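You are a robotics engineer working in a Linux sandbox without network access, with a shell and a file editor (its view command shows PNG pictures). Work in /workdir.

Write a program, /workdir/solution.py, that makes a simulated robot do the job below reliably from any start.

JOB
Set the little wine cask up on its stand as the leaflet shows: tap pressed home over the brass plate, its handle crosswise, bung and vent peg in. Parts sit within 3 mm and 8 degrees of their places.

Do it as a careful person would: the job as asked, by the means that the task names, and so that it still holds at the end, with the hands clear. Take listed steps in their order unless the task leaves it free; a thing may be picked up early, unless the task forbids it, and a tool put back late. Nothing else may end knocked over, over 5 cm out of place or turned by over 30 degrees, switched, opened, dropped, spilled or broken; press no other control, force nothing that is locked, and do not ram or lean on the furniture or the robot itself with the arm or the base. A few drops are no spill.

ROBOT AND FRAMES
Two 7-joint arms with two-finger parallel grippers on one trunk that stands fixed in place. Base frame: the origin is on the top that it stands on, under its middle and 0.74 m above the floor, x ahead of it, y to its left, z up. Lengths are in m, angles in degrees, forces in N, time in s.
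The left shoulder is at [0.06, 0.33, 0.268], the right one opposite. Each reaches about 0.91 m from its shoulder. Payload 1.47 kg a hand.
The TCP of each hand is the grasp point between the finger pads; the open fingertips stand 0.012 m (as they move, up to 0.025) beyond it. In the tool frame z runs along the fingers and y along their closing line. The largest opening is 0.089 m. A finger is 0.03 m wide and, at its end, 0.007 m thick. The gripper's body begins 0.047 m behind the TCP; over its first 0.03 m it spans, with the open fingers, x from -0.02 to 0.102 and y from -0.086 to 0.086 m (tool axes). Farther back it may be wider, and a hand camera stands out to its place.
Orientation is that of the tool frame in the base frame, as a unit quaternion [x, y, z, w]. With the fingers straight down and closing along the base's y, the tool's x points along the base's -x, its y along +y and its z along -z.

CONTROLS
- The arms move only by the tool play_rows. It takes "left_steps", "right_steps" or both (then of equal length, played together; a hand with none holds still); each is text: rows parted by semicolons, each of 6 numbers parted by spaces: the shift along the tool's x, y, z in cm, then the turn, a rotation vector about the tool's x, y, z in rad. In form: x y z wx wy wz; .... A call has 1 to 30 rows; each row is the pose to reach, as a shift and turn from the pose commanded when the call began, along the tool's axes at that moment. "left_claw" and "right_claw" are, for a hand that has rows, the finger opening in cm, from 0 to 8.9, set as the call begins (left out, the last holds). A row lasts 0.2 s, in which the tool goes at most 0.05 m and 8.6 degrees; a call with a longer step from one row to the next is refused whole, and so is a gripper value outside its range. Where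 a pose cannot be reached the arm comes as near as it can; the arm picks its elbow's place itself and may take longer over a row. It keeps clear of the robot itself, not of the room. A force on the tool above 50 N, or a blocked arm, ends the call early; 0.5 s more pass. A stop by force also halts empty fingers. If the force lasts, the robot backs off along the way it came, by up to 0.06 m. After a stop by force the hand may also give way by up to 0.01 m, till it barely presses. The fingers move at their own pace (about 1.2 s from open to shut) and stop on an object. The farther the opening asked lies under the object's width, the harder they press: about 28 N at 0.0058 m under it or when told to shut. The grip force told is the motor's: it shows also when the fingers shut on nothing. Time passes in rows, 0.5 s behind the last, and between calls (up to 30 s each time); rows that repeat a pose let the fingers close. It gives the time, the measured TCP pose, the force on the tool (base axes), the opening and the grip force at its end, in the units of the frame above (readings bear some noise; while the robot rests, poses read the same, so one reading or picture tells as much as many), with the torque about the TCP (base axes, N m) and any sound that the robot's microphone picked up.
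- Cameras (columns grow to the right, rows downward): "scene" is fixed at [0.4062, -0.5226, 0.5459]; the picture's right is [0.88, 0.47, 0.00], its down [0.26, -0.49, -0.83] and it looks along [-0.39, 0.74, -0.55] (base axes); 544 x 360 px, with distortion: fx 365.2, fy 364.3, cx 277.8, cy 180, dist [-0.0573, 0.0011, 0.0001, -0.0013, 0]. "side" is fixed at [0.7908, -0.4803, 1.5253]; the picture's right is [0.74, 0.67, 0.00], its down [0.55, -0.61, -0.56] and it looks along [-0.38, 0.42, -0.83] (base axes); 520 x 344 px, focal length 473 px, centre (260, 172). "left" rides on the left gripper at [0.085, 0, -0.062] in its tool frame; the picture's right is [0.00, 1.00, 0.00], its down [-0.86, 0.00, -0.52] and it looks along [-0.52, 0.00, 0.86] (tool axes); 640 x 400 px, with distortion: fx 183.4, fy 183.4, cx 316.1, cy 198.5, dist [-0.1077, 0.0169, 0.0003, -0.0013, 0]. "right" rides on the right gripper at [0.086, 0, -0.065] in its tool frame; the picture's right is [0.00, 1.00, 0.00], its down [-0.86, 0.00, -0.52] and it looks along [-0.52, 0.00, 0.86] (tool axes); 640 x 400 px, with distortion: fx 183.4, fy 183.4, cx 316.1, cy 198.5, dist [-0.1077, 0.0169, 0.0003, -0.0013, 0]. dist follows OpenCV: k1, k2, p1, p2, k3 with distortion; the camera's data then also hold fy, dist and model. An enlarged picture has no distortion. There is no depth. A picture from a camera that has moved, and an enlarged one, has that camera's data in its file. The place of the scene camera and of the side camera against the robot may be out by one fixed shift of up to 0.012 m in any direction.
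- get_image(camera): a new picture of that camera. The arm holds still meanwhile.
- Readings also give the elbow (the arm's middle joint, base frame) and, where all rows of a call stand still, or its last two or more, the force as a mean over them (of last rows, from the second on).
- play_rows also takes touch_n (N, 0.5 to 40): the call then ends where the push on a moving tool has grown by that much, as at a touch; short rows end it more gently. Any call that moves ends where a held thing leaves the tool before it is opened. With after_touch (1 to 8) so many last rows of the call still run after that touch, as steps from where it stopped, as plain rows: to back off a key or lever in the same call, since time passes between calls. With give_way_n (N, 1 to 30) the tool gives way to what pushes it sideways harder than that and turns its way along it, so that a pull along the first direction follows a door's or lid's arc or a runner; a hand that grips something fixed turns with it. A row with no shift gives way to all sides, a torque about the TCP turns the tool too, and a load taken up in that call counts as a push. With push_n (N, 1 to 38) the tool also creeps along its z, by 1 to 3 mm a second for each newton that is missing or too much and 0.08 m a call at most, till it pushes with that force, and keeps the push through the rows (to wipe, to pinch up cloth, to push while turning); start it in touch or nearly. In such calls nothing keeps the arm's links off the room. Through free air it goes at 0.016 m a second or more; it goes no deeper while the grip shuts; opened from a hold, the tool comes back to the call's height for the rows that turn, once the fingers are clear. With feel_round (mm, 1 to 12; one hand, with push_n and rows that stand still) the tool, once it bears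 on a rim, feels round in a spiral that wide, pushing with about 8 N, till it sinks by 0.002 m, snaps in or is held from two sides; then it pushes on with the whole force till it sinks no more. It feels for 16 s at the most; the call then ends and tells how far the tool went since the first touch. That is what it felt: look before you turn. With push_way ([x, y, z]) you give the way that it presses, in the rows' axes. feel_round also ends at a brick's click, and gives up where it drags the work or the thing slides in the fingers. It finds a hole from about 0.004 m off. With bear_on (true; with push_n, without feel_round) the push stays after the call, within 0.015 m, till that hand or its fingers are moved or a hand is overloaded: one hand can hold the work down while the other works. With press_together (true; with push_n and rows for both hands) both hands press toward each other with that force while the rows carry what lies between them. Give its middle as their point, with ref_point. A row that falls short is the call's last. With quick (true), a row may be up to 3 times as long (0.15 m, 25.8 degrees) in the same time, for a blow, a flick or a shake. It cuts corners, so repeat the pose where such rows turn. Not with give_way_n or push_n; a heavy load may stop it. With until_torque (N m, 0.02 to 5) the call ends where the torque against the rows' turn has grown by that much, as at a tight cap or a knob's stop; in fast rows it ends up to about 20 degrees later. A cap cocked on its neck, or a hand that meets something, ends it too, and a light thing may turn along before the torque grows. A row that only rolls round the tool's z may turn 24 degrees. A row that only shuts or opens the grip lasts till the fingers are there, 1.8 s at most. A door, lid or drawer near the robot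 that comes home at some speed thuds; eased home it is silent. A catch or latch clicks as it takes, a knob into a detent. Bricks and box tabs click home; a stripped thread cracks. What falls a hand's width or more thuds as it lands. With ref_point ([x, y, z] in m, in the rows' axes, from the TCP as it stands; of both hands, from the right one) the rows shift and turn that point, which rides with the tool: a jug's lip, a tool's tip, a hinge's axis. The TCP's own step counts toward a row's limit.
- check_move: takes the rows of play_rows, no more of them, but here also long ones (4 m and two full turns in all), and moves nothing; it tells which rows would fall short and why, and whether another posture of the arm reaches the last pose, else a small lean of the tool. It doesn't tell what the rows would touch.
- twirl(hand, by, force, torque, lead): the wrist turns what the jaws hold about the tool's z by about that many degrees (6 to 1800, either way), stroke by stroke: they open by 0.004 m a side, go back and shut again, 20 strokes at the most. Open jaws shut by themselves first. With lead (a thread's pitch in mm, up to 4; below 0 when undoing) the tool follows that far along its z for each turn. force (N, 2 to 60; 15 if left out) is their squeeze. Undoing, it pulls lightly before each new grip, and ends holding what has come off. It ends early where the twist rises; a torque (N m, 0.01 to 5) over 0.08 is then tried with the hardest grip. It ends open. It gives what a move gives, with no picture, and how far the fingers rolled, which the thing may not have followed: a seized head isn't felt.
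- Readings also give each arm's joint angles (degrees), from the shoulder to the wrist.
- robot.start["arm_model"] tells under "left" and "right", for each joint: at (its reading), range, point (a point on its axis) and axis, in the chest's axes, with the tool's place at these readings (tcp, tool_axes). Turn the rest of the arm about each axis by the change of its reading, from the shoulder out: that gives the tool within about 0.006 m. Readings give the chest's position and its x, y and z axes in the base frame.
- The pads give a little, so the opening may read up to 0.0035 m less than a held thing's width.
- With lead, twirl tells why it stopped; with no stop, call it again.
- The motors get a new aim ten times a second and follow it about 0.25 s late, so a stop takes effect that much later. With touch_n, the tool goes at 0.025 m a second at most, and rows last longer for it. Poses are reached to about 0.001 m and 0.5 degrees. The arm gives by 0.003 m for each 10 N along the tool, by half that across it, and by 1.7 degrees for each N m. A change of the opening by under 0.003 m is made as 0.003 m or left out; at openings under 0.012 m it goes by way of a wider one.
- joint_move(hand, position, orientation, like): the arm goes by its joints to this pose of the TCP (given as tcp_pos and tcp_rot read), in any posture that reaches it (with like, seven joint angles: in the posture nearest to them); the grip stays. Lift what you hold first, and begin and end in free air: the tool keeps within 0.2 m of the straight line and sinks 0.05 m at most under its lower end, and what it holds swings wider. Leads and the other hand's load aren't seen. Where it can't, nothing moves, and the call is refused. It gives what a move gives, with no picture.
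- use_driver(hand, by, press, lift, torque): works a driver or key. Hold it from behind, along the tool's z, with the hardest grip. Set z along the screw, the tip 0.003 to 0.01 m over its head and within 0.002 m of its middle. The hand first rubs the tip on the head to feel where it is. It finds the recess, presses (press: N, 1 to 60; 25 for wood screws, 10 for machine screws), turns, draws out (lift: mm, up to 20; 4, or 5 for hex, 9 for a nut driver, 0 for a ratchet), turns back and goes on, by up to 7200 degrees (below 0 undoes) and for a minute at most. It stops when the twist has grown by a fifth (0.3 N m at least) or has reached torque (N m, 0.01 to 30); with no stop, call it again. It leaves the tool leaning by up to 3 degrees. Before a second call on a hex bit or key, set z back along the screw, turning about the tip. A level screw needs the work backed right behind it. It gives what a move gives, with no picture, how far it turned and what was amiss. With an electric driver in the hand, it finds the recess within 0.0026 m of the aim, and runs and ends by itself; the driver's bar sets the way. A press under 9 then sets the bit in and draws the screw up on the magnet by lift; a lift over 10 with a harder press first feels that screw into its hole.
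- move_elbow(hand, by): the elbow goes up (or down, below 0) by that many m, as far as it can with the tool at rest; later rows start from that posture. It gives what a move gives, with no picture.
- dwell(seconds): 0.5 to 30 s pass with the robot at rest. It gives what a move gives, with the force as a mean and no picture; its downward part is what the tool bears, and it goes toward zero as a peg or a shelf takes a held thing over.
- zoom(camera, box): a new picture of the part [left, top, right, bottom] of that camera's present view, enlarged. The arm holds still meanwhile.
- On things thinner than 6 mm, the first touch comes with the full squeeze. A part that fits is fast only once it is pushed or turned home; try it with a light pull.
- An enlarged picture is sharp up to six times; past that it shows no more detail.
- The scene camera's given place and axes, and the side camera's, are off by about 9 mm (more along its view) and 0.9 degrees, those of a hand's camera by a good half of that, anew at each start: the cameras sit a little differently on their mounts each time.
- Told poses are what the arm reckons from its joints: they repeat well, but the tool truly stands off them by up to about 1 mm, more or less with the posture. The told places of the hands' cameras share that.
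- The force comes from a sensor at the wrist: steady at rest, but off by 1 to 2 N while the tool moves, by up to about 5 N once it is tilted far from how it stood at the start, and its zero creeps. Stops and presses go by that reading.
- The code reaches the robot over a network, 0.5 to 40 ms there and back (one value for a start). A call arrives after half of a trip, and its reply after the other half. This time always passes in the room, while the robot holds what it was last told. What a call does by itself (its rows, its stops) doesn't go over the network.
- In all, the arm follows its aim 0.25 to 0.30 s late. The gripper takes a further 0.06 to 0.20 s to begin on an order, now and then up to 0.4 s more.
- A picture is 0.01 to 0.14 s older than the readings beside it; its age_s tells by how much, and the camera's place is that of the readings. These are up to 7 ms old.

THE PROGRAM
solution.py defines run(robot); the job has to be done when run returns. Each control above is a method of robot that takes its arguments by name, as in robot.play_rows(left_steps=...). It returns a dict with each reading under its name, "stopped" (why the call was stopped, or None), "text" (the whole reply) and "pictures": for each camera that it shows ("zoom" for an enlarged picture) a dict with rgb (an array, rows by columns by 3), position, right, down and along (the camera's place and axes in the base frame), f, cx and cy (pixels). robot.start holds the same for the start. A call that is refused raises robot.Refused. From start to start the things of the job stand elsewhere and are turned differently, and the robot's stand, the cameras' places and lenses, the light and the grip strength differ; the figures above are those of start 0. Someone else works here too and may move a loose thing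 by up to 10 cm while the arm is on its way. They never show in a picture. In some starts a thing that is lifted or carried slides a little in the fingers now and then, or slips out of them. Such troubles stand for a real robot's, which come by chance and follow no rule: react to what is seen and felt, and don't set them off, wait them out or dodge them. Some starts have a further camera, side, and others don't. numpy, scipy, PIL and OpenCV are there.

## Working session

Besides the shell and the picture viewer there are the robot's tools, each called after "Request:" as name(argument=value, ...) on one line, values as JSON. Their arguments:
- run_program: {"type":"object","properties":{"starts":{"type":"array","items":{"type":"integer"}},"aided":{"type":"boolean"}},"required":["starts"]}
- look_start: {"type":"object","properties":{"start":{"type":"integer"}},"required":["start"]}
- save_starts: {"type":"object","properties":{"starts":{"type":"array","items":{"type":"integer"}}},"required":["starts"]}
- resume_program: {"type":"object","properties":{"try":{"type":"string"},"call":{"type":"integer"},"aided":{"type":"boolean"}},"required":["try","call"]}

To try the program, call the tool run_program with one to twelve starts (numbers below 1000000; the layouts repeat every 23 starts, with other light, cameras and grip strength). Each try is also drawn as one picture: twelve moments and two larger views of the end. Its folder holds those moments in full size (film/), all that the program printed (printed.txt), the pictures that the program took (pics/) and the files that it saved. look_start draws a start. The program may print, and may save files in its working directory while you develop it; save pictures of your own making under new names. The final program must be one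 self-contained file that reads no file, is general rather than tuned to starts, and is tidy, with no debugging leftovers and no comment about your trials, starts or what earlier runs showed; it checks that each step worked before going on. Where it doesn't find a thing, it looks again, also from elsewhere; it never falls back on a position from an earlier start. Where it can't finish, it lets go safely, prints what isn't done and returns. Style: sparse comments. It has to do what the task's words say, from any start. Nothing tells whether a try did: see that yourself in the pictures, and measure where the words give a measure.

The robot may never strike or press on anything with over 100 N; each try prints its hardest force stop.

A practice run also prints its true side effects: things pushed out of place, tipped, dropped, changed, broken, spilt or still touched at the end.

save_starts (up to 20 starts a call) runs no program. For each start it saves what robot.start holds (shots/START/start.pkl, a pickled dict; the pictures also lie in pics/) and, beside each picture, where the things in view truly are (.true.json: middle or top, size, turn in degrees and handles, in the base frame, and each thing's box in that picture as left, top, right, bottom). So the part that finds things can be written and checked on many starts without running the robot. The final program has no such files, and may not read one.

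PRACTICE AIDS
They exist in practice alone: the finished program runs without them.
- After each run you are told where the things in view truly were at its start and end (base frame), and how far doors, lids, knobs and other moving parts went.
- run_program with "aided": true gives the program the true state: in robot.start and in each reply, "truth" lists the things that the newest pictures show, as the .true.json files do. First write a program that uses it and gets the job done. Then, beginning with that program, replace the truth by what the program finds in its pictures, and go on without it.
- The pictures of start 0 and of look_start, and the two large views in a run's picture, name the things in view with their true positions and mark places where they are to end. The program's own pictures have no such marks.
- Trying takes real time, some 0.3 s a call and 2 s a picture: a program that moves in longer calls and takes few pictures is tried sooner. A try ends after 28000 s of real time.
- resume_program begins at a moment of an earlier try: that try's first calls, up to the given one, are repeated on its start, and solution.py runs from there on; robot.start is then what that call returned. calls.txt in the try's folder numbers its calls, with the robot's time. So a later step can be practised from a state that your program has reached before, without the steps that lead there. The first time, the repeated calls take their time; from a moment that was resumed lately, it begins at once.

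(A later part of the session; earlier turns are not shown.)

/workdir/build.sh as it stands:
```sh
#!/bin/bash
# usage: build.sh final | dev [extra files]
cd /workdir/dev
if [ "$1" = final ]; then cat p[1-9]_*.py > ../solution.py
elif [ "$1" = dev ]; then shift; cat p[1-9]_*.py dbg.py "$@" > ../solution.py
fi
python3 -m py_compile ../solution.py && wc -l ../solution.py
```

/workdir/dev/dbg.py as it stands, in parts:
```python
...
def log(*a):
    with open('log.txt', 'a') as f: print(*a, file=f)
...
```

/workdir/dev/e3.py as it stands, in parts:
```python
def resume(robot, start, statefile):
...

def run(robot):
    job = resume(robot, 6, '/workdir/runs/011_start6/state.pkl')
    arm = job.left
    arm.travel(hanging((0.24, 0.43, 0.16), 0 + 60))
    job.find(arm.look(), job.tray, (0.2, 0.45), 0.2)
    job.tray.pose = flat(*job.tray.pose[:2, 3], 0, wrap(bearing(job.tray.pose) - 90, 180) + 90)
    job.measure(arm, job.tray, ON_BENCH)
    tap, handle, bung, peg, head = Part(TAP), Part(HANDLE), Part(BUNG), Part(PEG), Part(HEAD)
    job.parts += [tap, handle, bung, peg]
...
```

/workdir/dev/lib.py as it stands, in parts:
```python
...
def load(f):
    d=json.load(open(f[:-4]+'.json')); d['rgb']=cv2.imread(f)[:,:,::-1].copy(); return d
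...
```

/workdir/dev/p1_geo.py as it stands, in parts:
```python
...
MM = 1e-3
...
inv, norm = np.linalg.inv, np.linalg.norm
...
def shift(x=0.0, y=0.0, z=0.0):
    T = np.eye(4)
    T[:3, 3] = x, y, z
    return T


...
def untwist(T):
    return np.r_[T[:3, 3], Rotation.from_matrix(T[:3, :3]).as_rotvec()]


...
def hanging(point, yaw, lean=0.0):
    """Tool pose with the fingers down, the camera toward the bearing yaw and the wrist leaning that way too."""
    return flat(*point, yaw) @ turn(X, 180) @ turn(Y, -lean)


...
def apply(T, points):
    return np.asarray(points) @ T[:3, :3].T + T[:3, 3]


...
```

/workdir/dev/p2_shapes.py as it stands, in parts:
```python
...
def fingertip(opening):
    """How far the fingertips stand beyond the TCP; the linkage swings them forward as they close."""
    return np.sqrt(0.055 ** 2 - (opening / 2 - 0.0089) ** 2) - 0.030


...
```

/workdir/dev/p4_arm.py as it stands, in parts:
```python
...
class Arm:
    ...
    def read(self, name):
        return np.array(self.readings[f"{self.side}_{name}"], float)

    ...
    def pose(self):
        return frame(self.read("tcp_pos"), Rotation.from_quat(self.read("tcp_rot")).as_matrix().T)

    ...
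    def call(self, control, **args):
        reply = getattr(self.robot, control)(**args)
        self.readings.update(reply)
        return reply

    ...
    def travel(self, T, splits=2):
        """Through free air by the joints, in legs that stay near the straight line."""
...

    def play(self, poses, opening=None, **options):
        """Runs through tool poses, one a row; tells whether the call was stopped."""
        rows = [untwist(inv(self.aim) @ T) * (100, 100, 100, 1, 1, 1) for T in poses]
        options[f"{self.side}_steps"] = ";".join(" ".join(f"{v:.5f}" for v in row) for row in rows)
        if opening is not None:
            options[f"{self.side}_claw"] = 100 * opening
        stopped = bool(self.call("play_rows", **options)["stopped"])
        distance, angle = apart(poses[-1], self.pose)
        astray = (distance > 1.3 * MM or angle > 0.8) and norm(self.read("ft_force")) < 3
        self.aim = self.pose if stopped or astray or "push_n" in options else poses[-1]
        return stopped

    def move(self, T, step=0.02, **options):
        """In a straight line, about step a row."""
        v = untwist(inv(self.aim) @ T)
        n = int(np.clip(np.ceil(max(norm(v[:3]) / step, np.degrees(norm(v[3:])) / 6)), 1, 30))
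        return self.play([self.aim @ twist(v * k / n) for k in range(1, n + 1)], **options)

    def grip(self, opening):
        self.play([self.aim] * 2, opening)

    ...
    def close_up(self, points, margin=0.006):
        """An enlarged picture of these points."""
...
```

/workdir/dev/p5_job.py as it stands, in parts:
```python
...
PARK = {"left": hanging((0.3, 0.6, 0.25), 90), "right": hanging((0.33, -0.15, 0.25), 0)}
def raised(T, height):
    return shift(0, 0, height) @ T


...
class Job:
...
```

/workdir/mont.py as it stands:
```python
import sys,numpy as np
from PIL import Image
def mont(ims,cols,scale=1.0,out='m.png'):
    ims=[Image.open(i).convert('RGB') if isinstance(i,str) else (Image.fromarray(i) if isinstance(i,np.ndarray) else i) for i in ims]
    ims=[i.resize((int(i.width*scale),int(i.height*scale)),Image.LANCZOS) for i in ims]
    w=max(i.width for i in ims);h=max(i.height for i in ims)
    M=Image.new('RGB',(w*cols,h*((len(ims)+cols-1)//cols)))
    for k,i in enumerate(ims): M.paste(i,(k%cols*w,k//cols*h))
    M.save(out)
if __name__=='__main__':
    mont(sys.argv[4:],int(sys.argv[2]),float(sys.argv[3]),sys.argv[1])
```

Request:
resume_program(try="011_start6", call=107)

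```text
start 6: the program ran to its end; ended at 179 s after 23 calls; force stops 0; side effects: tcask tap is still touched; picture: runs/012_start6/film.png
truly, at the start (base frame, m): cask stand base middle [0.22, 0.105, 0.01], turned 94.0 degrees; cask saddle middle [0.21, -0.12, 0.034], turned 90.0 degrees; cask saddle middle [0.14, -0.12, 0.034], turned 90.0 degrees; notched rail middle [0.297, -0.148, 0.01], turned 115.0 degrees; little wine cask middle [0.06, 0.15, 0.07], turned -180.0 degrees; tap handle middle [0.225, 0.42, 0.02], turned -180.0 degrees; wooden bung middle [0.225, 0.475, 0.018], turned 90.0 degrees; vent peg middle [0.225, 0.525, 0.019], turned 90.0 degrees; brass tap middle [0.225, 0.345, 0.022], turned -180.0 degrees
truly, at the end (base frame, m): cask stand base middle [0.22, 0.105, 0.01], turned 94.0 degrees; cask saddle middle [0.219, 0.12, 0.039], turned -176.0 degrees; cask saddle middle [0.225, 0.039, 0.039], turned -176.0 degrees; notched rail middle [0.222, 0.079, 0.038], turned 94.0 degrees; little wine cask middle [0.222, 0.077, 0.116], turned -176.0 degrees; tap handle middle [0.225, 0.42, 0.02], turned -180.0 degrees; wooden bung middle [0.225, 0.475, 0.018], turned 90.0 degrees; vent peg middle [0.225, 0.525, 0.019], turned 90.0 degrees; brass tap middle [0.217, 0.154, 0.075], turned -176.0 degrees; leaflet middle [-0.171, 0.084, 0.133], turned 86.0 degrees
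held [-1.95 -0.42 -0.73 | 0.11 -0.10 -1.20]
touch [-1.35 0.46 -0.30 | 0.02 -0.28 -0.01] [-0.1  1.3 -0.8]
3 [-4.53 -0.52 0.09 | 0.02 -0.28 -0.01] [ 0.   1.6 -1.5]
```

```bash
cd /workdir && cat > sl.sh <<'E'
#!/bin/bash
# short log
sed -E "s/(right|left)_claw/claw/; s/'push_way': \[[^]]*\]//; s/stopped in row ([0-9]+) \([a-z]+ hand\): the force on the tool changed.*/TOUCH \1/; s/([0-9]\.[0-9]{2})[0-9]{6,}/\1/g; s/play_ \{\}/play/; s/ +/ /g" "$@" | cut -c1-230
E
chmod +x sl.sh; ./sl.sh runs/012_start6/log.txt;  python3 mont.py m.png 3 0.8 runs/012_start6/fit0{05,06,07,10,11,12}_0.jpg $(ls runs/012_start6/pics/*.png | tail -2)
```

```text
 #1 t=158.1 l joint {} (239.3 429.8 160.1 | yaw 59.90 tilt 179.89) F [-0.1 0.3 0. ] M [-0.06 -0.01 0. ] op 88.8/0N [ 35. -29. -47. 148. 154. -56. -113.]
 fit001 tray views [2] (224.9 445.2 0.2 | yaw 90.28 tilt 0.03) m 0.92 moved [0.17 0.15 0.18 | 0.03 0.01 -0.38]
 fit002 tray views [2] (224.8 456.0 0.2 | yaw 90.28 tilt 0.03) m 0.69 moved [-1.55 0.22 0.16 | 0.03 0.01 -0.38]
 fit003 tray views [2] (225.0 422.4 0.1 | yaw 90.34 tilt 0.03) m 0.68 moved [-0.09 0.02 0.12 | 0.03 -0.00 -0.32]
 fit004 tray views [2] (225.1 409.9 0.1 | yaw 90.44 tilt 0.02) m 0.69 moved [-0.07 -0.13 0.10 | 0.02 -0.00 -0.22]
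 fit005 tray views [3] (224.4 445.2 0.3 | yaw 90.19 tilt 0.05) m 0.90 moved [0.07 0.44 0.26 | 0.05 0.00 -0.09]
 fit006 tap views [4] (224.6 365.7 30.5 | yaw 90.30 tilt 2.12) m 0.71 moved [0.45 0.11 -0.23 | 1.03 -0.18 0.11]
 fit007 handle views [5] (224.8 420.6 18.3 | yaw 90.49 tilt 0.91) m 0.65 moved [0.34 -0.31 0.04 | -0.29 -0.88 0.30]
 fit008 bung views [6] (224.3 475.0 18.4 | yaw 90.20 tilt 0.40) m 0.93 moved [-0.26 -0.01 0.12 | 0.32 0.15 0.00]
 fit009 vent peg views [7] (224.2 525.0 18.3 | yaw 90.19 tilt 0.16) m 0.85 moved [-0.20 -0.07 0.00 | -0.02 -0.16 -0.00]
 #8 t=160.4 l joint {} (226.8 375.7 95.0 | yaw 80.42 tilt 166.00) F [-0.1 0.3 0. ] M [-0.05 -0.01 0.02] op 88.8/0N [ 56. -30. -72. 152. 158. -46. -95.]
 #9 t=162.1 l play_ {'claw': 3.0} (226.6 375.9 95.6 | yaw 80.53 tilt 166.15) F [ 0.2 0.1 -0.6] M [-0.04 0.03 0. ] op 29.7/0N 
 fit010 tap views [10] (224.6 365.9 30.4 | yaw 90.31 tilt 2.12) m 0.70 moved [0.25 -0.02 -0.13 | -0.02 0.01 0.01]
 #11 t=163.4 l play (226.2 376.6 70.3 | yaw 80.53 tilt 165.99) F [-0.2 0.1 0.1] M [-0.02 -0.03 0.01] op 29.7/0N 
 #12 t=164.9 l play_ {'touch_n': 5} (226.1 376.3 46.0 | yaw 80.53 tilt 165.99) F [-0.3 -0.2 0.5] M [0.02 0. 0.01] op 29.7/0N 
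 #13 t=166.5 l play_ {'claw': 0} (227.4 376.6 46.1 | yaw 80.41 tilt 166.09) F [ 2. -1. 4.3] M [ 0.07 -0.14 -0.01] op 18.2/28N 
 #14 t=168.8 l play (226.5 376.1 70.6 | yaw 80.52 tilt 166.08) F [ 0. 0. -0.6] M [0. 0. 0.] op 18.2/28N 
 #15 t=170.1 l play (226.3 376.8 146.2 | yaw 80.52 tilt 166.08) F [ 0. 0.1 -0.8] M [-0.02 0. 0. ] op 18.2/28N 
 #16 t=171.8 l joint {} (213.1 231.8 109.3 | yaw 83.59 tilt 167.90) F [ 0. 0.3 -0.5] M [-0.04 0. 0. ] op 18.2/28N [ 77. -32. -46. 159. 161. -40. -48.]
 fit011 tap views [17] (211.8 219.5 92.5 | yaw 92.48 tilt 0.10) m 0.63 moved [-1.95 -0.42 -0.73 | 0.11 -0.10 -1.20]
 fit012 cask head views [18] (221.9 80.7 103.9 | yaw 93.96 tilt 0.22) m 0.41 moved [-0.04 -0.64 -0.13 | -0.03 0.01 -0.01]
 #19 t=173.0 l play (215.1 204.6 100.2 | yaw 85.15 tilt 167.98) F [-0.2 -0.3 -0.2] M [ 0.06 -0.02 0.01] op 18.2/28N 
 #21 t=177.2 l play_ {'touch_n': 2} (215.9 187.3 100.1 | yaw 85.07 tilt 168.07) F [-0.1 1.3 -0.8] M [0.06 0. 0.01] op 18.2/28N 
 #22 t=179.3 l play_ {'push_n': 3, } (217.1 184.2 100.5 | yaw 85.07 tilt 168.07) F [ 0. 1.6 -1.5] M [0.05 0.02 0. ] op 18.2/28N 
```

View /workdir/m.png

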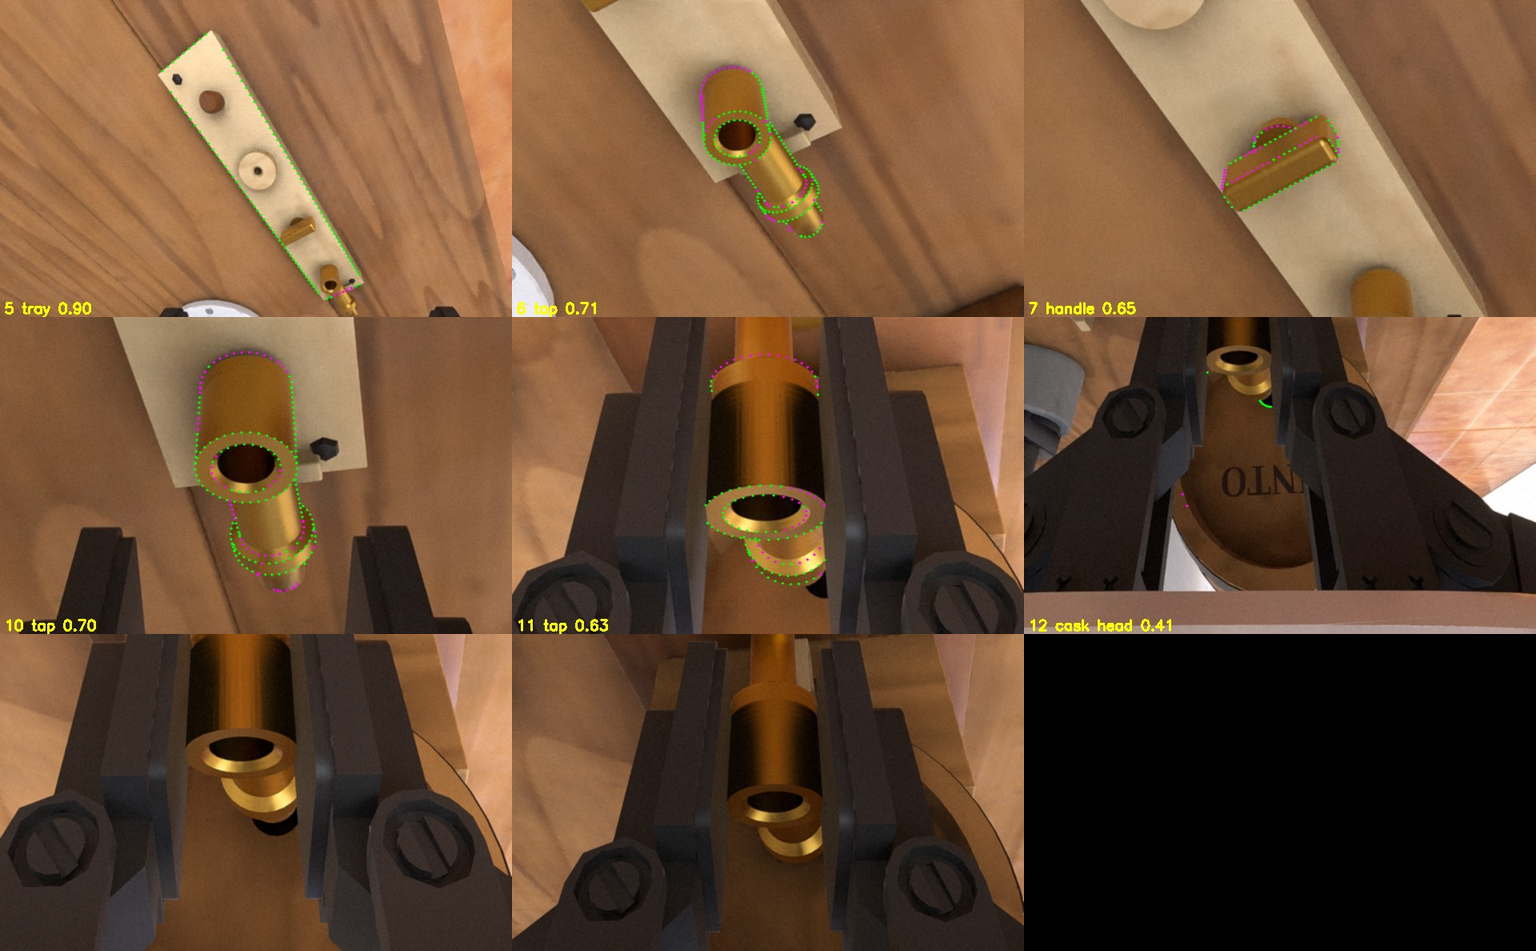

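```bash
cd /workdir && tail -6 runs/012_start6/calls.txt && python3 - <<'E'
s=open('/workdir/dev/p4_arm.py').read()
s=s.replace('''    def play(self, poses, opening=None, **options):
        """Runs through tool poses, one a row; tells whether the call was stopped."""
        rows = [untwist(inv(self.aim) @ T) * (100, 100, 100, 1, 1, 1) for T in poses]
        options[f"{self.side}_steps"] = ";".join(" ".join(f"{v:.5f}" for v in row) for row in rows)
''','''    def rows(self, poses):
        rows = [untwist(inv(self.aim) @ T) * (100, 100, 100, 1, 1, 1) for T in poses]
        return {f"{self.side}_steps": ";".join(" ".join(f"{v:.5f}" for v in row) for row in rows)}

    def play(self, poses, opening=None, **options):
        """Runs through tool poses, one a row; tells whether the call was stopped."""
        options.update(self.rows(poses))
''')
open('/workdir/dev/p4_arm.py','w').write(s)
s=open('/workdir/dev/e3.py').read()
open('/workdir/dev/res.py','w').write(s[:s.index("def run(")])
E
cat > dev/e4.py <<'E'


def run(robot):
    job = resume(robot, 6, '/workdir/runs/012_start6/state.pkl')
    L, R, cask = job.left, job.right, job.cask
    L.opening
    axis = cask.pose[:3, 0]
    def brace(d): return cask.pose @ hanging((-0.070 - d, 0, -0.020), 180, 10) @ shift(0.015, 0, -fingertip(0.065))
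    R.travel(raised(brace(0.03), 0.1)); R.grip(0.065)
    R.move(brace(0.03), 0.01, touch_n=5)
    R.close_up(apply(cask.pose, [(-.07, a, b) for a in (-.05, .05) for b in (-.05, .05)]))
    R.move(brace(0.002))
    R.close_up(apply(cask.pose, [(-.07, a, b) for a in (-.05, .05) for b in (-.05, .05)]))
    l0, r0 = L.pose, R.pose
    for k in range(9):
        a, b = shift(*(-axis * MM)) @ L.aim, shift(*(axis * MM)) @ R.aim
        r = L.call('play_rows', **L.rows([a] * 3), **R.rows([b] * 3)); L.aim, R.aim = a, b
        print(k + 1, 'L %.1f R %.1f' % ((L.pose - l0)[:3, 3] @ axis * 1000, (R.pose - r0)[:3, 3] @ axis * 1000), L.read('ft_force'), R.read('ft_force'), r['stopped'], [x for x in r if 'sound' in x or 'hear' in x])
        if k % 2: L.close_up(apply(cask.pose, [(.06, 0, -.02), (.12, 0, -.02), (.06, 0, 0)]))
        if L.read('ft_force') @ axis > 40 or r['stopped']: break
    print(r['text'])
    robot.get_image(camera='scene'); robot.zoom(camera='scene', box=[200, 80, 400, 220])
    for j in range(k + 1):
        a, b = shift(*(axis * MM)) @ L.aim, shift(*(-axis * MM)) @ R.aim
        r = L.call('play_rows', **L.rows([a] * 3), **R.rows([b] * 3)); L.aim, R.aim = a, b
        print(j + 1, 'L %.1f R %.1f' % ((L.pose - l0)[:3, 3] @ axis * 1000, (R.pose - r0)[:3, 3] @ axis * 1000), L.read('ft_force'), R.read('ft_force'), r['stopped'])
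    for j in range(2):
        L.move(shift(*(axis * 2 * MM)) @ L.aim, .0005)
        print('pull', 'L %.1f' % ((L.pose - l0)[:3, 3] @ axis * 1000), L.read('ft_force'))
        L.close_up(apply(cask.pose, [(.06, 0, -.02), (.12, 0, -.02), (.06, 0, 0)]))
E
./build.sh dev res.py e4.py
```

```text
125 172.1 s zoom
126 173.0 s play_rows
127 173.0 s zoom
128 177.2 s play_rows
129 179.3 s play_rows
130 179.3 s zoom
937 ../solution.py
```

Request:
resume_program(try="012_start6", call=128)

```text
start 6: the program ran to its end; ended at 211 s after 34 calls; force stops 0; side effects: tcask tap is still touched; picture: runs/013_start6/film.png
truly, at the start (base frame, m): cask stand base middle [0.22, 0.105, 0.01], turned 94.0 degrees; cask saddle middle [0.21, -0.12, 0.034], turned 90.0 degrees; cask saddle middle [0.14, -0.12, 0.034], turned 90.0 degrees; notched rail middle [0.297, -0.148, 0.01], turned 115.0 degrees; little wine cask middle [0.06, 0.15, 0.07], turned -180.0 degrees; tap handle middle [0.225, 0.42, 0.02], turned -180.0 degrees; wooden bung middle [0.225, 0.475, 0.018], turned 90.0 degrees; vent peg middle [0.225, 0.525, 0.019], turned 90.0 degrees; brass tap middle [0.225, 0.345, 0.022], turned -180.0 degrees
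truly, at the end (base frame, m): cask stand base middle [0.22, 0.105, 0.01], turned 94.0 degrees; cask saddle middle [0.219, 0.121, 0.039], turned -176.0 degrees; cask saddle middle [0.225, 0.041, 0.039], turned -176.0 degrees; notched rail middle [0.222, 0.081, 0.037], turned 94.0 degrees; little wine cask middle [0.222, 0.081, 0.116], turned -176.0 degrees; tap handle middle [0.225, 0.42, 0.02], turned -180.0 degrees; wooden bung middle [0.225, 0.475, 0.018], turned 90.0 degrees; vent peg middle [0.225, 0.525, 0.019], turned 90.0 degrees; brass tap middle [0.217, 0.16, 0.075], turned -176.0 degrees; leaflet middle [-0.171, 0.084, 0.133], turned 86.0 degrees
1 L -0.8 R 0.3 [-0.1  3.5 -0.3] [ 0.1 -2.2  1.1] None []
2 L -0.8 R 0.4 [-0.4  5.4 -1.1] [-0.2 -4.1  1.5] None []
3 L -0.8 R 0.5 [-0.3  8.4 -0.2] [-0.4 -7.4  3.3] None []
4 L -1.0 R 0.4 [-0.2  8.6 -0.8] [-0.3 -7.5  3.2] None []
5 L -1.0 R 0.5 [-0.6 10.4  0.1] [ -0.3 -10.5   3.3] None []
6 L -1.2 R 0.6 [ 0.  13.5  0.2] [  0.7 -13.    5.5] None []
7 L -1.2 R 0.7 [-0.4 15.1  0.2] [  1.  -15.6   4.9] None []
8 L -1.3 R 0.7 [-0.2 18.2  0.4] [  0.  -17.6   5.8] None []
9 L -1.3 R 0.8 [-0.5 19.7 -0.2] [  0.7 -19.4   6.4] None []
time: 198.0
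left_tcp_pos: [0.2158, 0.1858, 0.0992]
left_tcp_rot: [0.732, 0.674, -0.069, 0.063]
left_ft_force: [-0.5, 19.7, -0.2]
left_mean force: [-0.34, 19.4, -0.05]
left_wrist_torque: [0.33, -0.01, 0.02]
left_opening: 0.0182
left_grip_force: 27.9
left_joint angles: [97.7, -26.0, -53.0, 154.7, 158.6, -36.3, -31.7]
left_elbow: [0.1152, 0.424, 0.545]
right_tcp_pos: [0.2269, -0.0082, 0.1003]
right_tcp_rot: [0.729, -0.68, -0.058, -0.052]
right_ft_force: [0.7, -19.4, 6.4]
right_mean force: [0.86, -19.42, 6.31]
right_wrist_torque: [-0.25, -0.11, 0.1]
right_opening: 0.0657
right_grip_force: 2.4
right_joint angles: [46.0, -12.3, 15.8, 155.4, 16.7, 30.0, 133.8]
right_elbow: [0.041, -0.3291, 0.5649]
left joints allow a turn about the tool's z of: [200.0, -220.0]
right joints allow a turn about the tool's z of: [40.0, -360.0]
chest position: [0.0, -0.0001, 0.2682]
chest axes: [[1.0, 0.0, 0.0], [0.0, 1.0, 0.0], [0.0, 0.0, 1.0]]
1 L -1.3 R 0.9 [-0.2 18.5  0.5] [  0.8 -19.1   6.3] None
2 L -1.0 R 1.0 [-0.2 15.2 -0.8] [  0.8 -15.6   4.7] None
3 L -0.7 R 1.0 [ 0.2 13.4 -0.6] [  0.  -14.    4.6] None
4 L -0.9 R 0.8 [-0.9 10.4 -1.4] [ -0.1 -10.5   2.9] None
5 L -1.1 R 0.4 [-0.4  8.8 -1.4] [ 0.  -7.7  1.9] None
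6 L -0.9 R 0.5 [-0.7  6.4 -1.9] [ 0.2 -6.7  1.5] None
7 L -0.9 R 0.5 [-0.9  3.3 -2.1] [ 0.3 -3.4  0. ] None
8 L -0.8 R 0.4 [-0.8  2.3 -2.5] [-0.5 -2.6 -0.7] None
9 L -0.6 R 0.4 [ 0.1  0.4 -2.3] [-0.2 -0.8  0.3] None
pull L 2.3 [ 0.  -0.3 -0.7]
pull L 3.7 [-0.5 -0.7 -0.8]
```

```bash
cd /workdir && ls runs/013_start6/pics/*.png | tail -12 | xargs -n1 basename | tr '\n' ' '; python3 mont.py m.png 3 0.8 $(ls runs/013_start6/pics/*.png | tail -10 | sed '4d'); tail -36 runs/013_start6/calls.txt | head -24 | tr '\n' ';'
```

```text
160_zoom.png 162_zoom.png 165_zoom.png 169_zoom.png 172_zoom.png 175_zoom.png 177_scene.png 178_zoom.png 190_zoom.png 192_zoom.png 127 173.0 s zoom;128 177.2 s play_rows;129 180.8 s joint_move;130 182.2 s play_rows;131 186.7 s play_rows;132 186.7 s zoom;133 187.7 s play_rows;134 187.7 s zoom;135 188.8 s play_rows;136 190.0 s play_rows;137 190.0 s zoom;138 191.1 s play_rows;139 192.3 s play_rows;140 192.3 s zoom;141 193.4 s play_rows;142 194.6 s play_rows;143 194.6 s zoom;144 195.7 s play_rows;145 196.9 s play_rows;146 196.9 s zoom;147 198.0 s play_rows;148 198.0 s get_image;149 198.1 s zoom;150 199.2 s play_rows;
```

View /workdir/m.png

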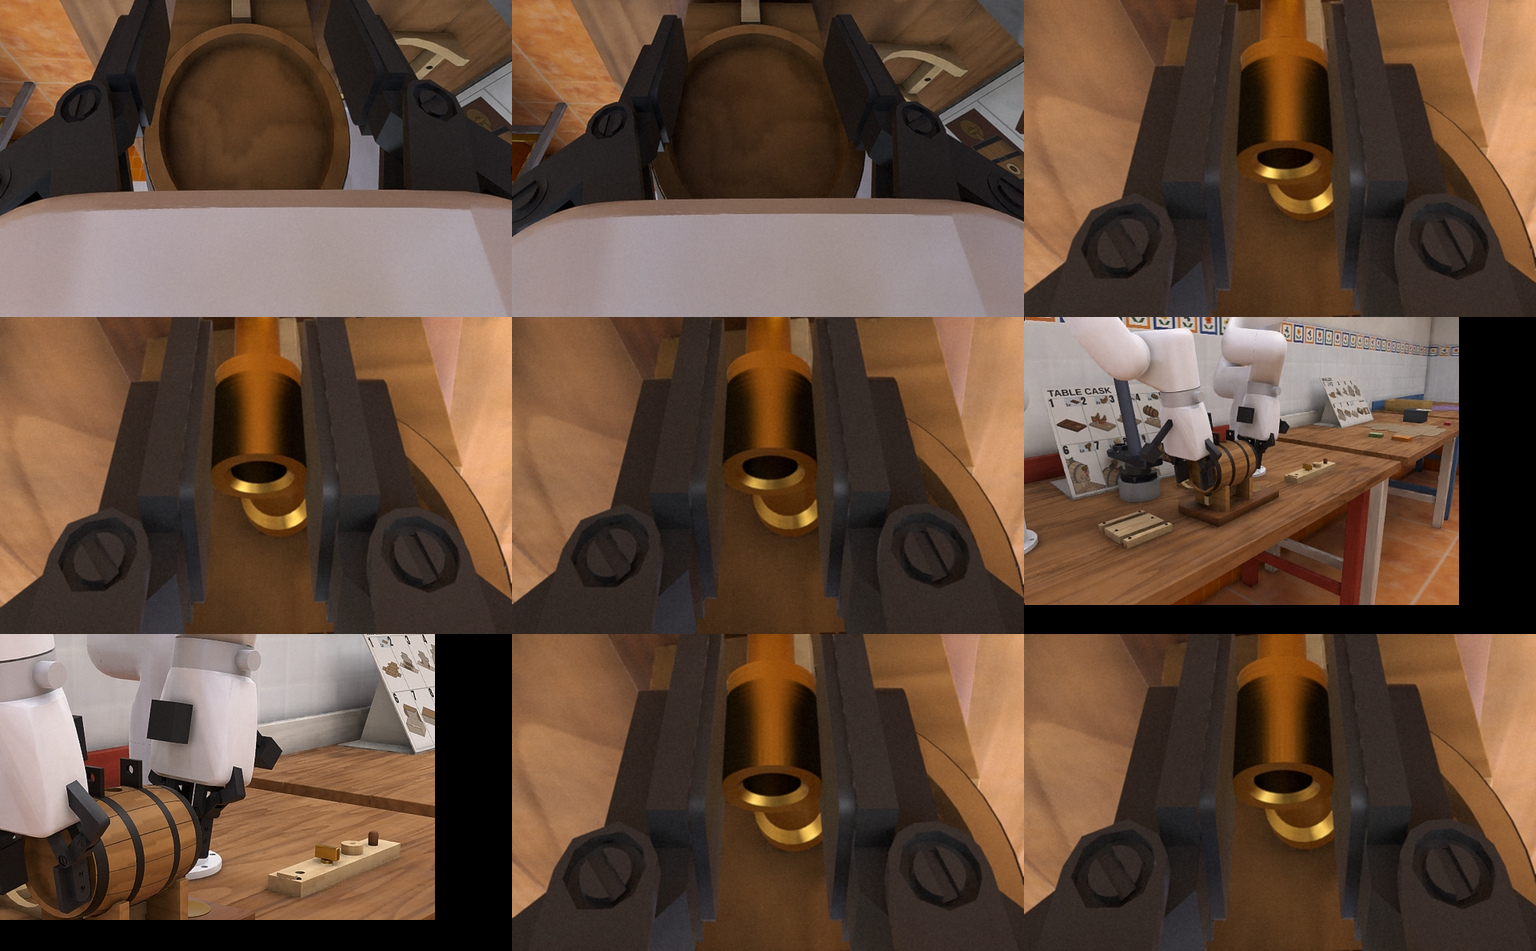

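```bash
cd /workdir && cat > dev/e4.py <<'E'


def run(robot):
    job = resume(robot, 6, '/workdir/runs/012_start6/state.pkl')
    L, R, cask = job.left, job.right, job.cask
    axis = cask.pose[:3, 0]
    l0, r0 = L.pose, R.pose
    def both(d, tag):
        a, b = shift(*(-axis * d)) @ L.aim, shift(*(axis * d)) @ R.aim
        r = L.call('play_rows', **L.rows([a] * 3), **R.rows([b] * 3)); L.aim, R.aim = a, b
        print(tag, 'L %.1f R %.1f' % ((L.pose - l0)[:3, 3] @ axis * 1000, (R.pose - r0)[:3, 3] @ axis * 1000), L.read('ft_force'), R.read('ft_force'), r['stopped'], r['text'].split('1.0]]')[-1])
        return r
    for k in range(9):
        r = both(1.5 * MM, k)
        if L.read('ft_force') @ axis > 44 or r['stopped']: break
    L.close_up(apply(cask.pose, [(.06, 0, -.02), (.12, 0, -.02), (.06, 0, 0)]))
    for j in range(12):
        both(-min(4, max(.7, L.read('ft_force') @ axis / 2.5)) * MM, 'back')
        if L.read('ft_force') @ axis < 1: break
    for j in range(2):
        L.move(shift(*(axis * 2 * MM)) @ L.aim, .0005)
        print('pull', 'L %.1f' % ((L.pose - l0)[:3, 3] @ axis * 1000), L.read('ft_force'))
    L.close_up(apply(cask.pose, [(.06, 0, -.02), (.12, 0, -.02), (.06, 0, 0)]))
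E
./build.sh dev res.py e4.py
```

```text
930 ../solution.py
```

Request:
resume_program(try="013_start6", call=147)

```text
start 6: the program ran to its end; ended at 217 s after 16 calls; force stops 0; side effects: tcask tap is still touched; picture: runs/014_start6/film.png
truly, at the start (base frame, m): cask stand base middle [0.22, 0.105, 0.01], turned 94.0 degrees; cask saddle middle [0.21, -0.12, 0.034], turned 90.0 degrees; cask saddle middle [0.14, -0.12, 0.034], turned 90.0 degrees; notched rail middle [0.297, -0.148, 0.01], turned 115.0 degrees; little wine cask middle [0.06, 0.15, 0.07], turned -180.0 degrees; tap handle middle [0.225, 0.42, 0.02], turned -180.0 degrees; wooden bung middle [0.225, 0.475, 0.018], turned 90.0 degrees; vent peg middle [0.225, 0.525, 0.019], turned 90.0 degrees; brass tap middle [0.225, 0.345, 0.022], turned -180.0 degrees
truly, at the end (base frame, m): cask stand base middle [0.22, 0.105, 0.01], turned 94.0 degrees; cask saddle middle [0.218, 0.122, 0.04], turned -177.0 degrees; cask saddle middle [0.223, 0.042, 0.041], turned -176.0 degrees; notched rail middle [0.221, 0.082, 0.039], turned 93.0 degrees; little wine cask middle [0.218, 0.089, 0.117], turned 180.0 degrees; tap handle middle [0.225, 0.42, 0.02], turned -180.0 degrees; wooden bung middle [0.225, 0.475, 0.018], turned 90.0 degrees; vent peg middle [0.225, 0.525, 0.019], turned 90.0 degrees; brass tap middle [0.22, 0.166, 0.077], turned 180.0 degrees; leaflet middle [-0.171, 0.084, 0.133], turned 86.0 degrees
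0 L -0.5 R 0.2 [-0.6 22.2  0.2] [  0.9 -23.    7.3] None 
1 L -2.1 R 1.0 [ 0.7 23.   3.2] [  0.2 -24.7   6.9] None 
heard: snap
2 L -2.7 R 1.0 [ 1.8 25.4  2.2] [ -0.2 -26.6   5.2] None 
3 L -3.0 R 1.3 [ 1.8 26.6  3.2] [ -0.4 -29.    5.9] None 
4 L -3.2 R 1.6 [ 2.2 29.9  4. ] [ -0.5 -32.6   7.7] None 
5 L -5.2 R 2.7 [ 2.3 29.1  4.1] [ -0.9 -32.2   7.7] None 
6 L -5.1 R 3.0 [ 2.4 33.6  5.3] [ -0.8 -35.5   9.2] None 
7 L -8.3 R 5.5 [ 2.6 29.5  3.5] [ -1.7 -32.7   7.4] None 
8 L -11.2 R 8.2 [ 3.9 26.3  0.1] [ -1.9 -28.4   4.3] None 
back L -10.8 R 8.4 [ 2.5 17.9 -1.6] [ -2.3 -17.9   0.2] None 
back L -10.2 R 7.5 [ 2.5  1.8 -0.1] [-2.5 -2.6  0.5] stopped in row 3 (right hand): the held thing left the tool; the commanded pose is now the measured one 
stopped in row 3 (right hand): the held thing left the tool; the commanded pose is now the measured one
back L -10.1 R 7.5 [ 2.4  0.9 -0.5] [-2.6 -2.3  0.4] None 
pull L -8.7 [ 3.2 -0.6 -1. ]
pull L -7.1 [ 3.2 -1.1 -0.5]
```

```bash
cd /workdir
cat > dev/e5.py <<'E'


def run(robot):
    import re
    job = Job(robot); L = job.left
    job.right.travel(PARK['right']); L.travel(PARK['left']); L.grip(0.028)
    L.travel(hanging((0.28, 0.3, 0.2), 80, 10))
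    for yaw in (60, 80, 100):
        out = []
        for y in (0.16, 0.19, 0.22, 0.25, 0.28, 0.31, 0.34):
            try:
                L.travel(hanging((0.245, y, 0.108), yaw, 10))
            except robot.Refused:
                out.append('ref'); continue
            xs = 0.245 - 0.005 * np.arange(1, 30)
            t = robot.check_move(**L.rows([hanging((x, y, 0.108), yaw, 10) for x in xs]))['text']
            m = re.search(r'[Rr]ows? (\d+)', t)
            log(yaw, y, t[:400])
            out.append('%.3f' % xs[int(m.group(1)) - 1] if m else 'all')
        print(yaw, out)
E
./build.sh dev e5.py
```

```text
911 ../solution.py
```

Request:
run_program(starts=[22])

```text
start 22: the program ran to its end; ended at 38 s after 47 calls; force stops 0; side effects: none; picture: runs/015_start22/film.png
truly, at the start (base frame, m): cask stand base middle [0.254, 0.187, 0.01], turned 92.0 degrees; cask saddle middle [0.21, -0.12, 0.034], turned 90.0 degrees; cask saddle middle [0.14, -0.12, 0.034], turned 90.0 degrees; notched rail middle [0.299, -0.023, 0.01], turned 72.0 degrees; little wine cask middle [0.06, 0.15, 0.07], turned 180.0 degrees; tap handle middle [0.225, 0.42, 0.02], turned -180.0 degrees; wooden bung middle [0.225, 0.475, 0.018], turned 90.0 degrees; vent peg middle [0.225, 0.525, 0.019], turned 90.0 degrees; brass tap middle [0.225, 0.345, 0.022], turned -180.0 degrees
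truly, at the end (base frame, m): cask stand base middle [0.254, 0.187, 0.01], turned 92.0 degrees; cask saddle middle [0.21, -0.12, 0.034], turned 90.0 degrees; cask saddle middle [0.14, -0.12, 0.034], turned 90.0 degrees; notched rail middle [0.299, -0.023, 0.01], turned 72.0 degrees; little wine cask middle [0.06, 0.15, 0.07], turned 180.0 degrees; tap handle middle [0.225, 0.42, 0.02], turned -180.0 degrees; wooden bung middle [0.225, 0.475, 0.018], turned 90.0 degrees; vent peg middle [0.225, 0.525, 0.019], turned 90.0 degrees; brass tap middle [0.225, 0.345, 0.022], turned -180.0 degrees; leaflet middle [-0.171, 0.254, 0.133], turned 92.0 degrees
60 ['all', 'all', '0.115', '0.165', '0.180', '0.180', '0.170']
80 ['all', '0.115', '0.125', '0.155', '0.185', '0.190', '0.190']
100 ['0.115', '0.150', '0.160', '0.165', '0.175', '0.190', '0.195']
```

```bash
cd /workdir && grep -v "^   #" runs/015_start22/log.txt | cut -c1-260 | sed -n '1p;3,5p;14,24p'; python3 - <<'E'
import json,glob,numpy as np
for n in range(23):
    tr={}
    for f in glob.glob(f'/workdir/shots/{n}/pics/*.true.json'):
        for t in json.load(open(f))['things']: tr[t['name']]=t
    b=tr.get('cask stand base'); r=tr.get('notched rail')
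    c=np.array(b['centre'][:2]); a=np.radians(b['yaw']); d=np.array([np.cos(a),np.sin(a)])
    print(n,c,b['yaw'],'push TCP',(c+0.105*d).round(3),'rail',r and (r['centre'][:2],r['yaw']))
E
```

```text
60 0.16 every row is in reach
60 0.22 left hand would fall short: row 26, 27, 28, 29 (row 26: the arm would meet the robot's body; short by 0.005 m and 0.0 degrees; no clear posture reaches the last pose from here; it does with the tool turned by [7.0, 13.0, -3.0] degrees about the base ax
60 0.25 left hand would fall short: row 16, 17, 18, 19, 20, 21, 22, 23, 24, 25, 26, 27, 28, 29 (row 16: the arm would meet the robot's body; short by 0.004 m and 0.0 degrees; no clear posture reaches the last pose from here)
60 0.28 left hand would fall short: row 13, 14, 15, 16, 17, 18, 19, 20, 21, 22, 23, 24, 25, 26, 27, 28, 29 (row 13: the arm would meet the robot's body; short by 0.006 m and 0.0 degrees; no clear posture reaches the last pose from here)
80 0.34 left hand would fall short: row 11, 12, 13, 14, 15, 16, 17, 18, 19, 20, 21, 22, 23, 24, 25, 26, 27, 28, 29 (row 11: the arm would meet the robot's body; short by 0.004 m and 0.0 degrees; no clear posture reaches the last pose from here)
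100 0.16 left hand would fall short: row 26, 27, 28, 29 (row 26: the arm would meet the robot's body; short by 0.004 m and 0.0 degrees; no clear posture reaches the last pose from here; it does with the tool turned by [9.0, 12.0, -2.0] degrees about the base a
100 0.19 left hand would fall short: row 19, 20, 21, 22, 23, 24, 25, 26, 27, 28, 29 (row 19: the arm would meet the robot's body; short by 0.005 m and 0.0 degrees; no clear posture reaches the last pose from here; it does with the tool turned by [17.0, 24.0, -
100 0.22 left hand would fall short: row 17, 18, 19, 20, 21, 22, 23, 24, 25, 26, 27, 28, 29 (row 17: the arm would meet the robot's body; short by 0.005 m and 0.0 degrees; no clear posture reaches the last pose from here)
100 0.25 left hand would fall short: row 16, 17, 18, 19, 20, 21, 22, 23, 24, 25, 26, 27, 28, 29 (row 16: the arm would meet the robot's body; short by 0.004 m and 0.0 degrees; no clear posture reaches the last pose from here)
100 0.28 left hand would fall short: row 14, 15, 16, 17, 18, 19, 20, 21, 22, 23, 24, 25, 26, 27, 28, 29 (row 14: the arm would meet the robot's body; short by 0.007 m and 0.0 degrees; no clear posture reaches the last pose from here)
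100 0.31 left hand would fall short: row 11, 12, 13, 14, 15, 16, 17, 18, 19, 20, 21, 22, 23, 24, 25, 26, 27, 28, 29 (row 11: the arm would meet the robot's body; short by 0.006 m and 0.0 degrees; no clear posture reaches the last pose from here)
100 0.34 left hand would fall short: row 10, 11, 12, 13, 14, 15, 16, 17, 18, 19, 20, 21, 22, 23, 24, 25, 26, 27, 28, 29 (row 10: the arm would meet the robot's body; short by 0.004 m and 0.0 degrees; no clear posture reaches the last pose from here)
0 [0.208 0.118] 80.0 push TCP [0.226 0.221] rail ([0.278, -0.101], 78.0)
1 [0.199 0.127] 115.0 push TCP [0.155 0.222] rail ([0.242, -0.106], 80.0)
2 [0.239 0.109] 117.0 push TCP [0.191 0.203] rail ([0.263, -0.13], 102.0)
3 [0.241 0.168] 62.0 push TCP [0.29  0.261] rail ([0.262, -0.074], 85.0)
4 [0.174 0.126] 83.0 push TCP [0.187 0.23 ] rail ([0.221, -0.121], 82.0)
5 [0.228 0.136] 78.0 push TCP [0.25  0.239] rail ([0.335, -0.137], 78.0)
6 [0.22  0.105] 94.0 push TCP [0.213 0.21 ] rail ([0.297, -0.148], 115.0)
7 [0.222 0.122] 77.0 push TCP [0.246 0.224] rail ([0.297, -0.095], 81.0)
8 [0.184 0.103] 110.0 push TCP [0.148 0.202] rail ([0.224, -0.117], 63.0)
9 [0.267 0.157] 85.0 push TCP [0.276 0.262] rail ([0.293, -0.164], 63.0)
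10 [0.262 0.165] 76.0 push TCP [0.287 0.267] rail ([0.277, -0.136], 77.0)
11 [0.161 0.104] 84.0 push TCP [0.172 0.208] rail ([0.263, -0.165], 107.0)
12 [0.244 0.121] 72.0 push TCP [0.276 0.221] rail ([0.288, -0.086], 96.0)
13 [0.225 0.113] 75.0 push TCP [0.252 0.214] rail ([0.255, -0.114], 104.0)
14 [0.168 0.109] 78.0 push TCP [0.19  0.212] rail ([0.242, -0.092], 110.0)
15 [0.212 0.127] 88.0 push TCP [0.216 0.232] rail ([0.29, -0.13], 95.0)
16 [0.205 0.171] 84.0 push TCP [0.216 0.275] rail ([0.245, -0.026], 114.0)
17 [0.253 0.151] 75.0 push TCP [0.28  0.252] rail ([0.306, -0.095], 108.0)
18 [0.257 0.161] 107.0 push TCP [0.226 0.261] rail ([0.328, -0.159], 86.0)
19 [0.204 0.174] 92.0 push TCP [0.2   0.279] rail ([0.271, -0.17], 85.0)
20 [0.204 0.129] 79.0 push TCP [0.224 0.232] rail ([0.241, -0.158], 80.0)
21 [0.213 0.175] 103.0 push TCP [0.189 0.277] rail ([0.24, -0.049], 102.0)
22 [0.254 0.187] 92.0 push TCP [0.25  0.292] rail ([0.299, -0.023], 72.0)
```

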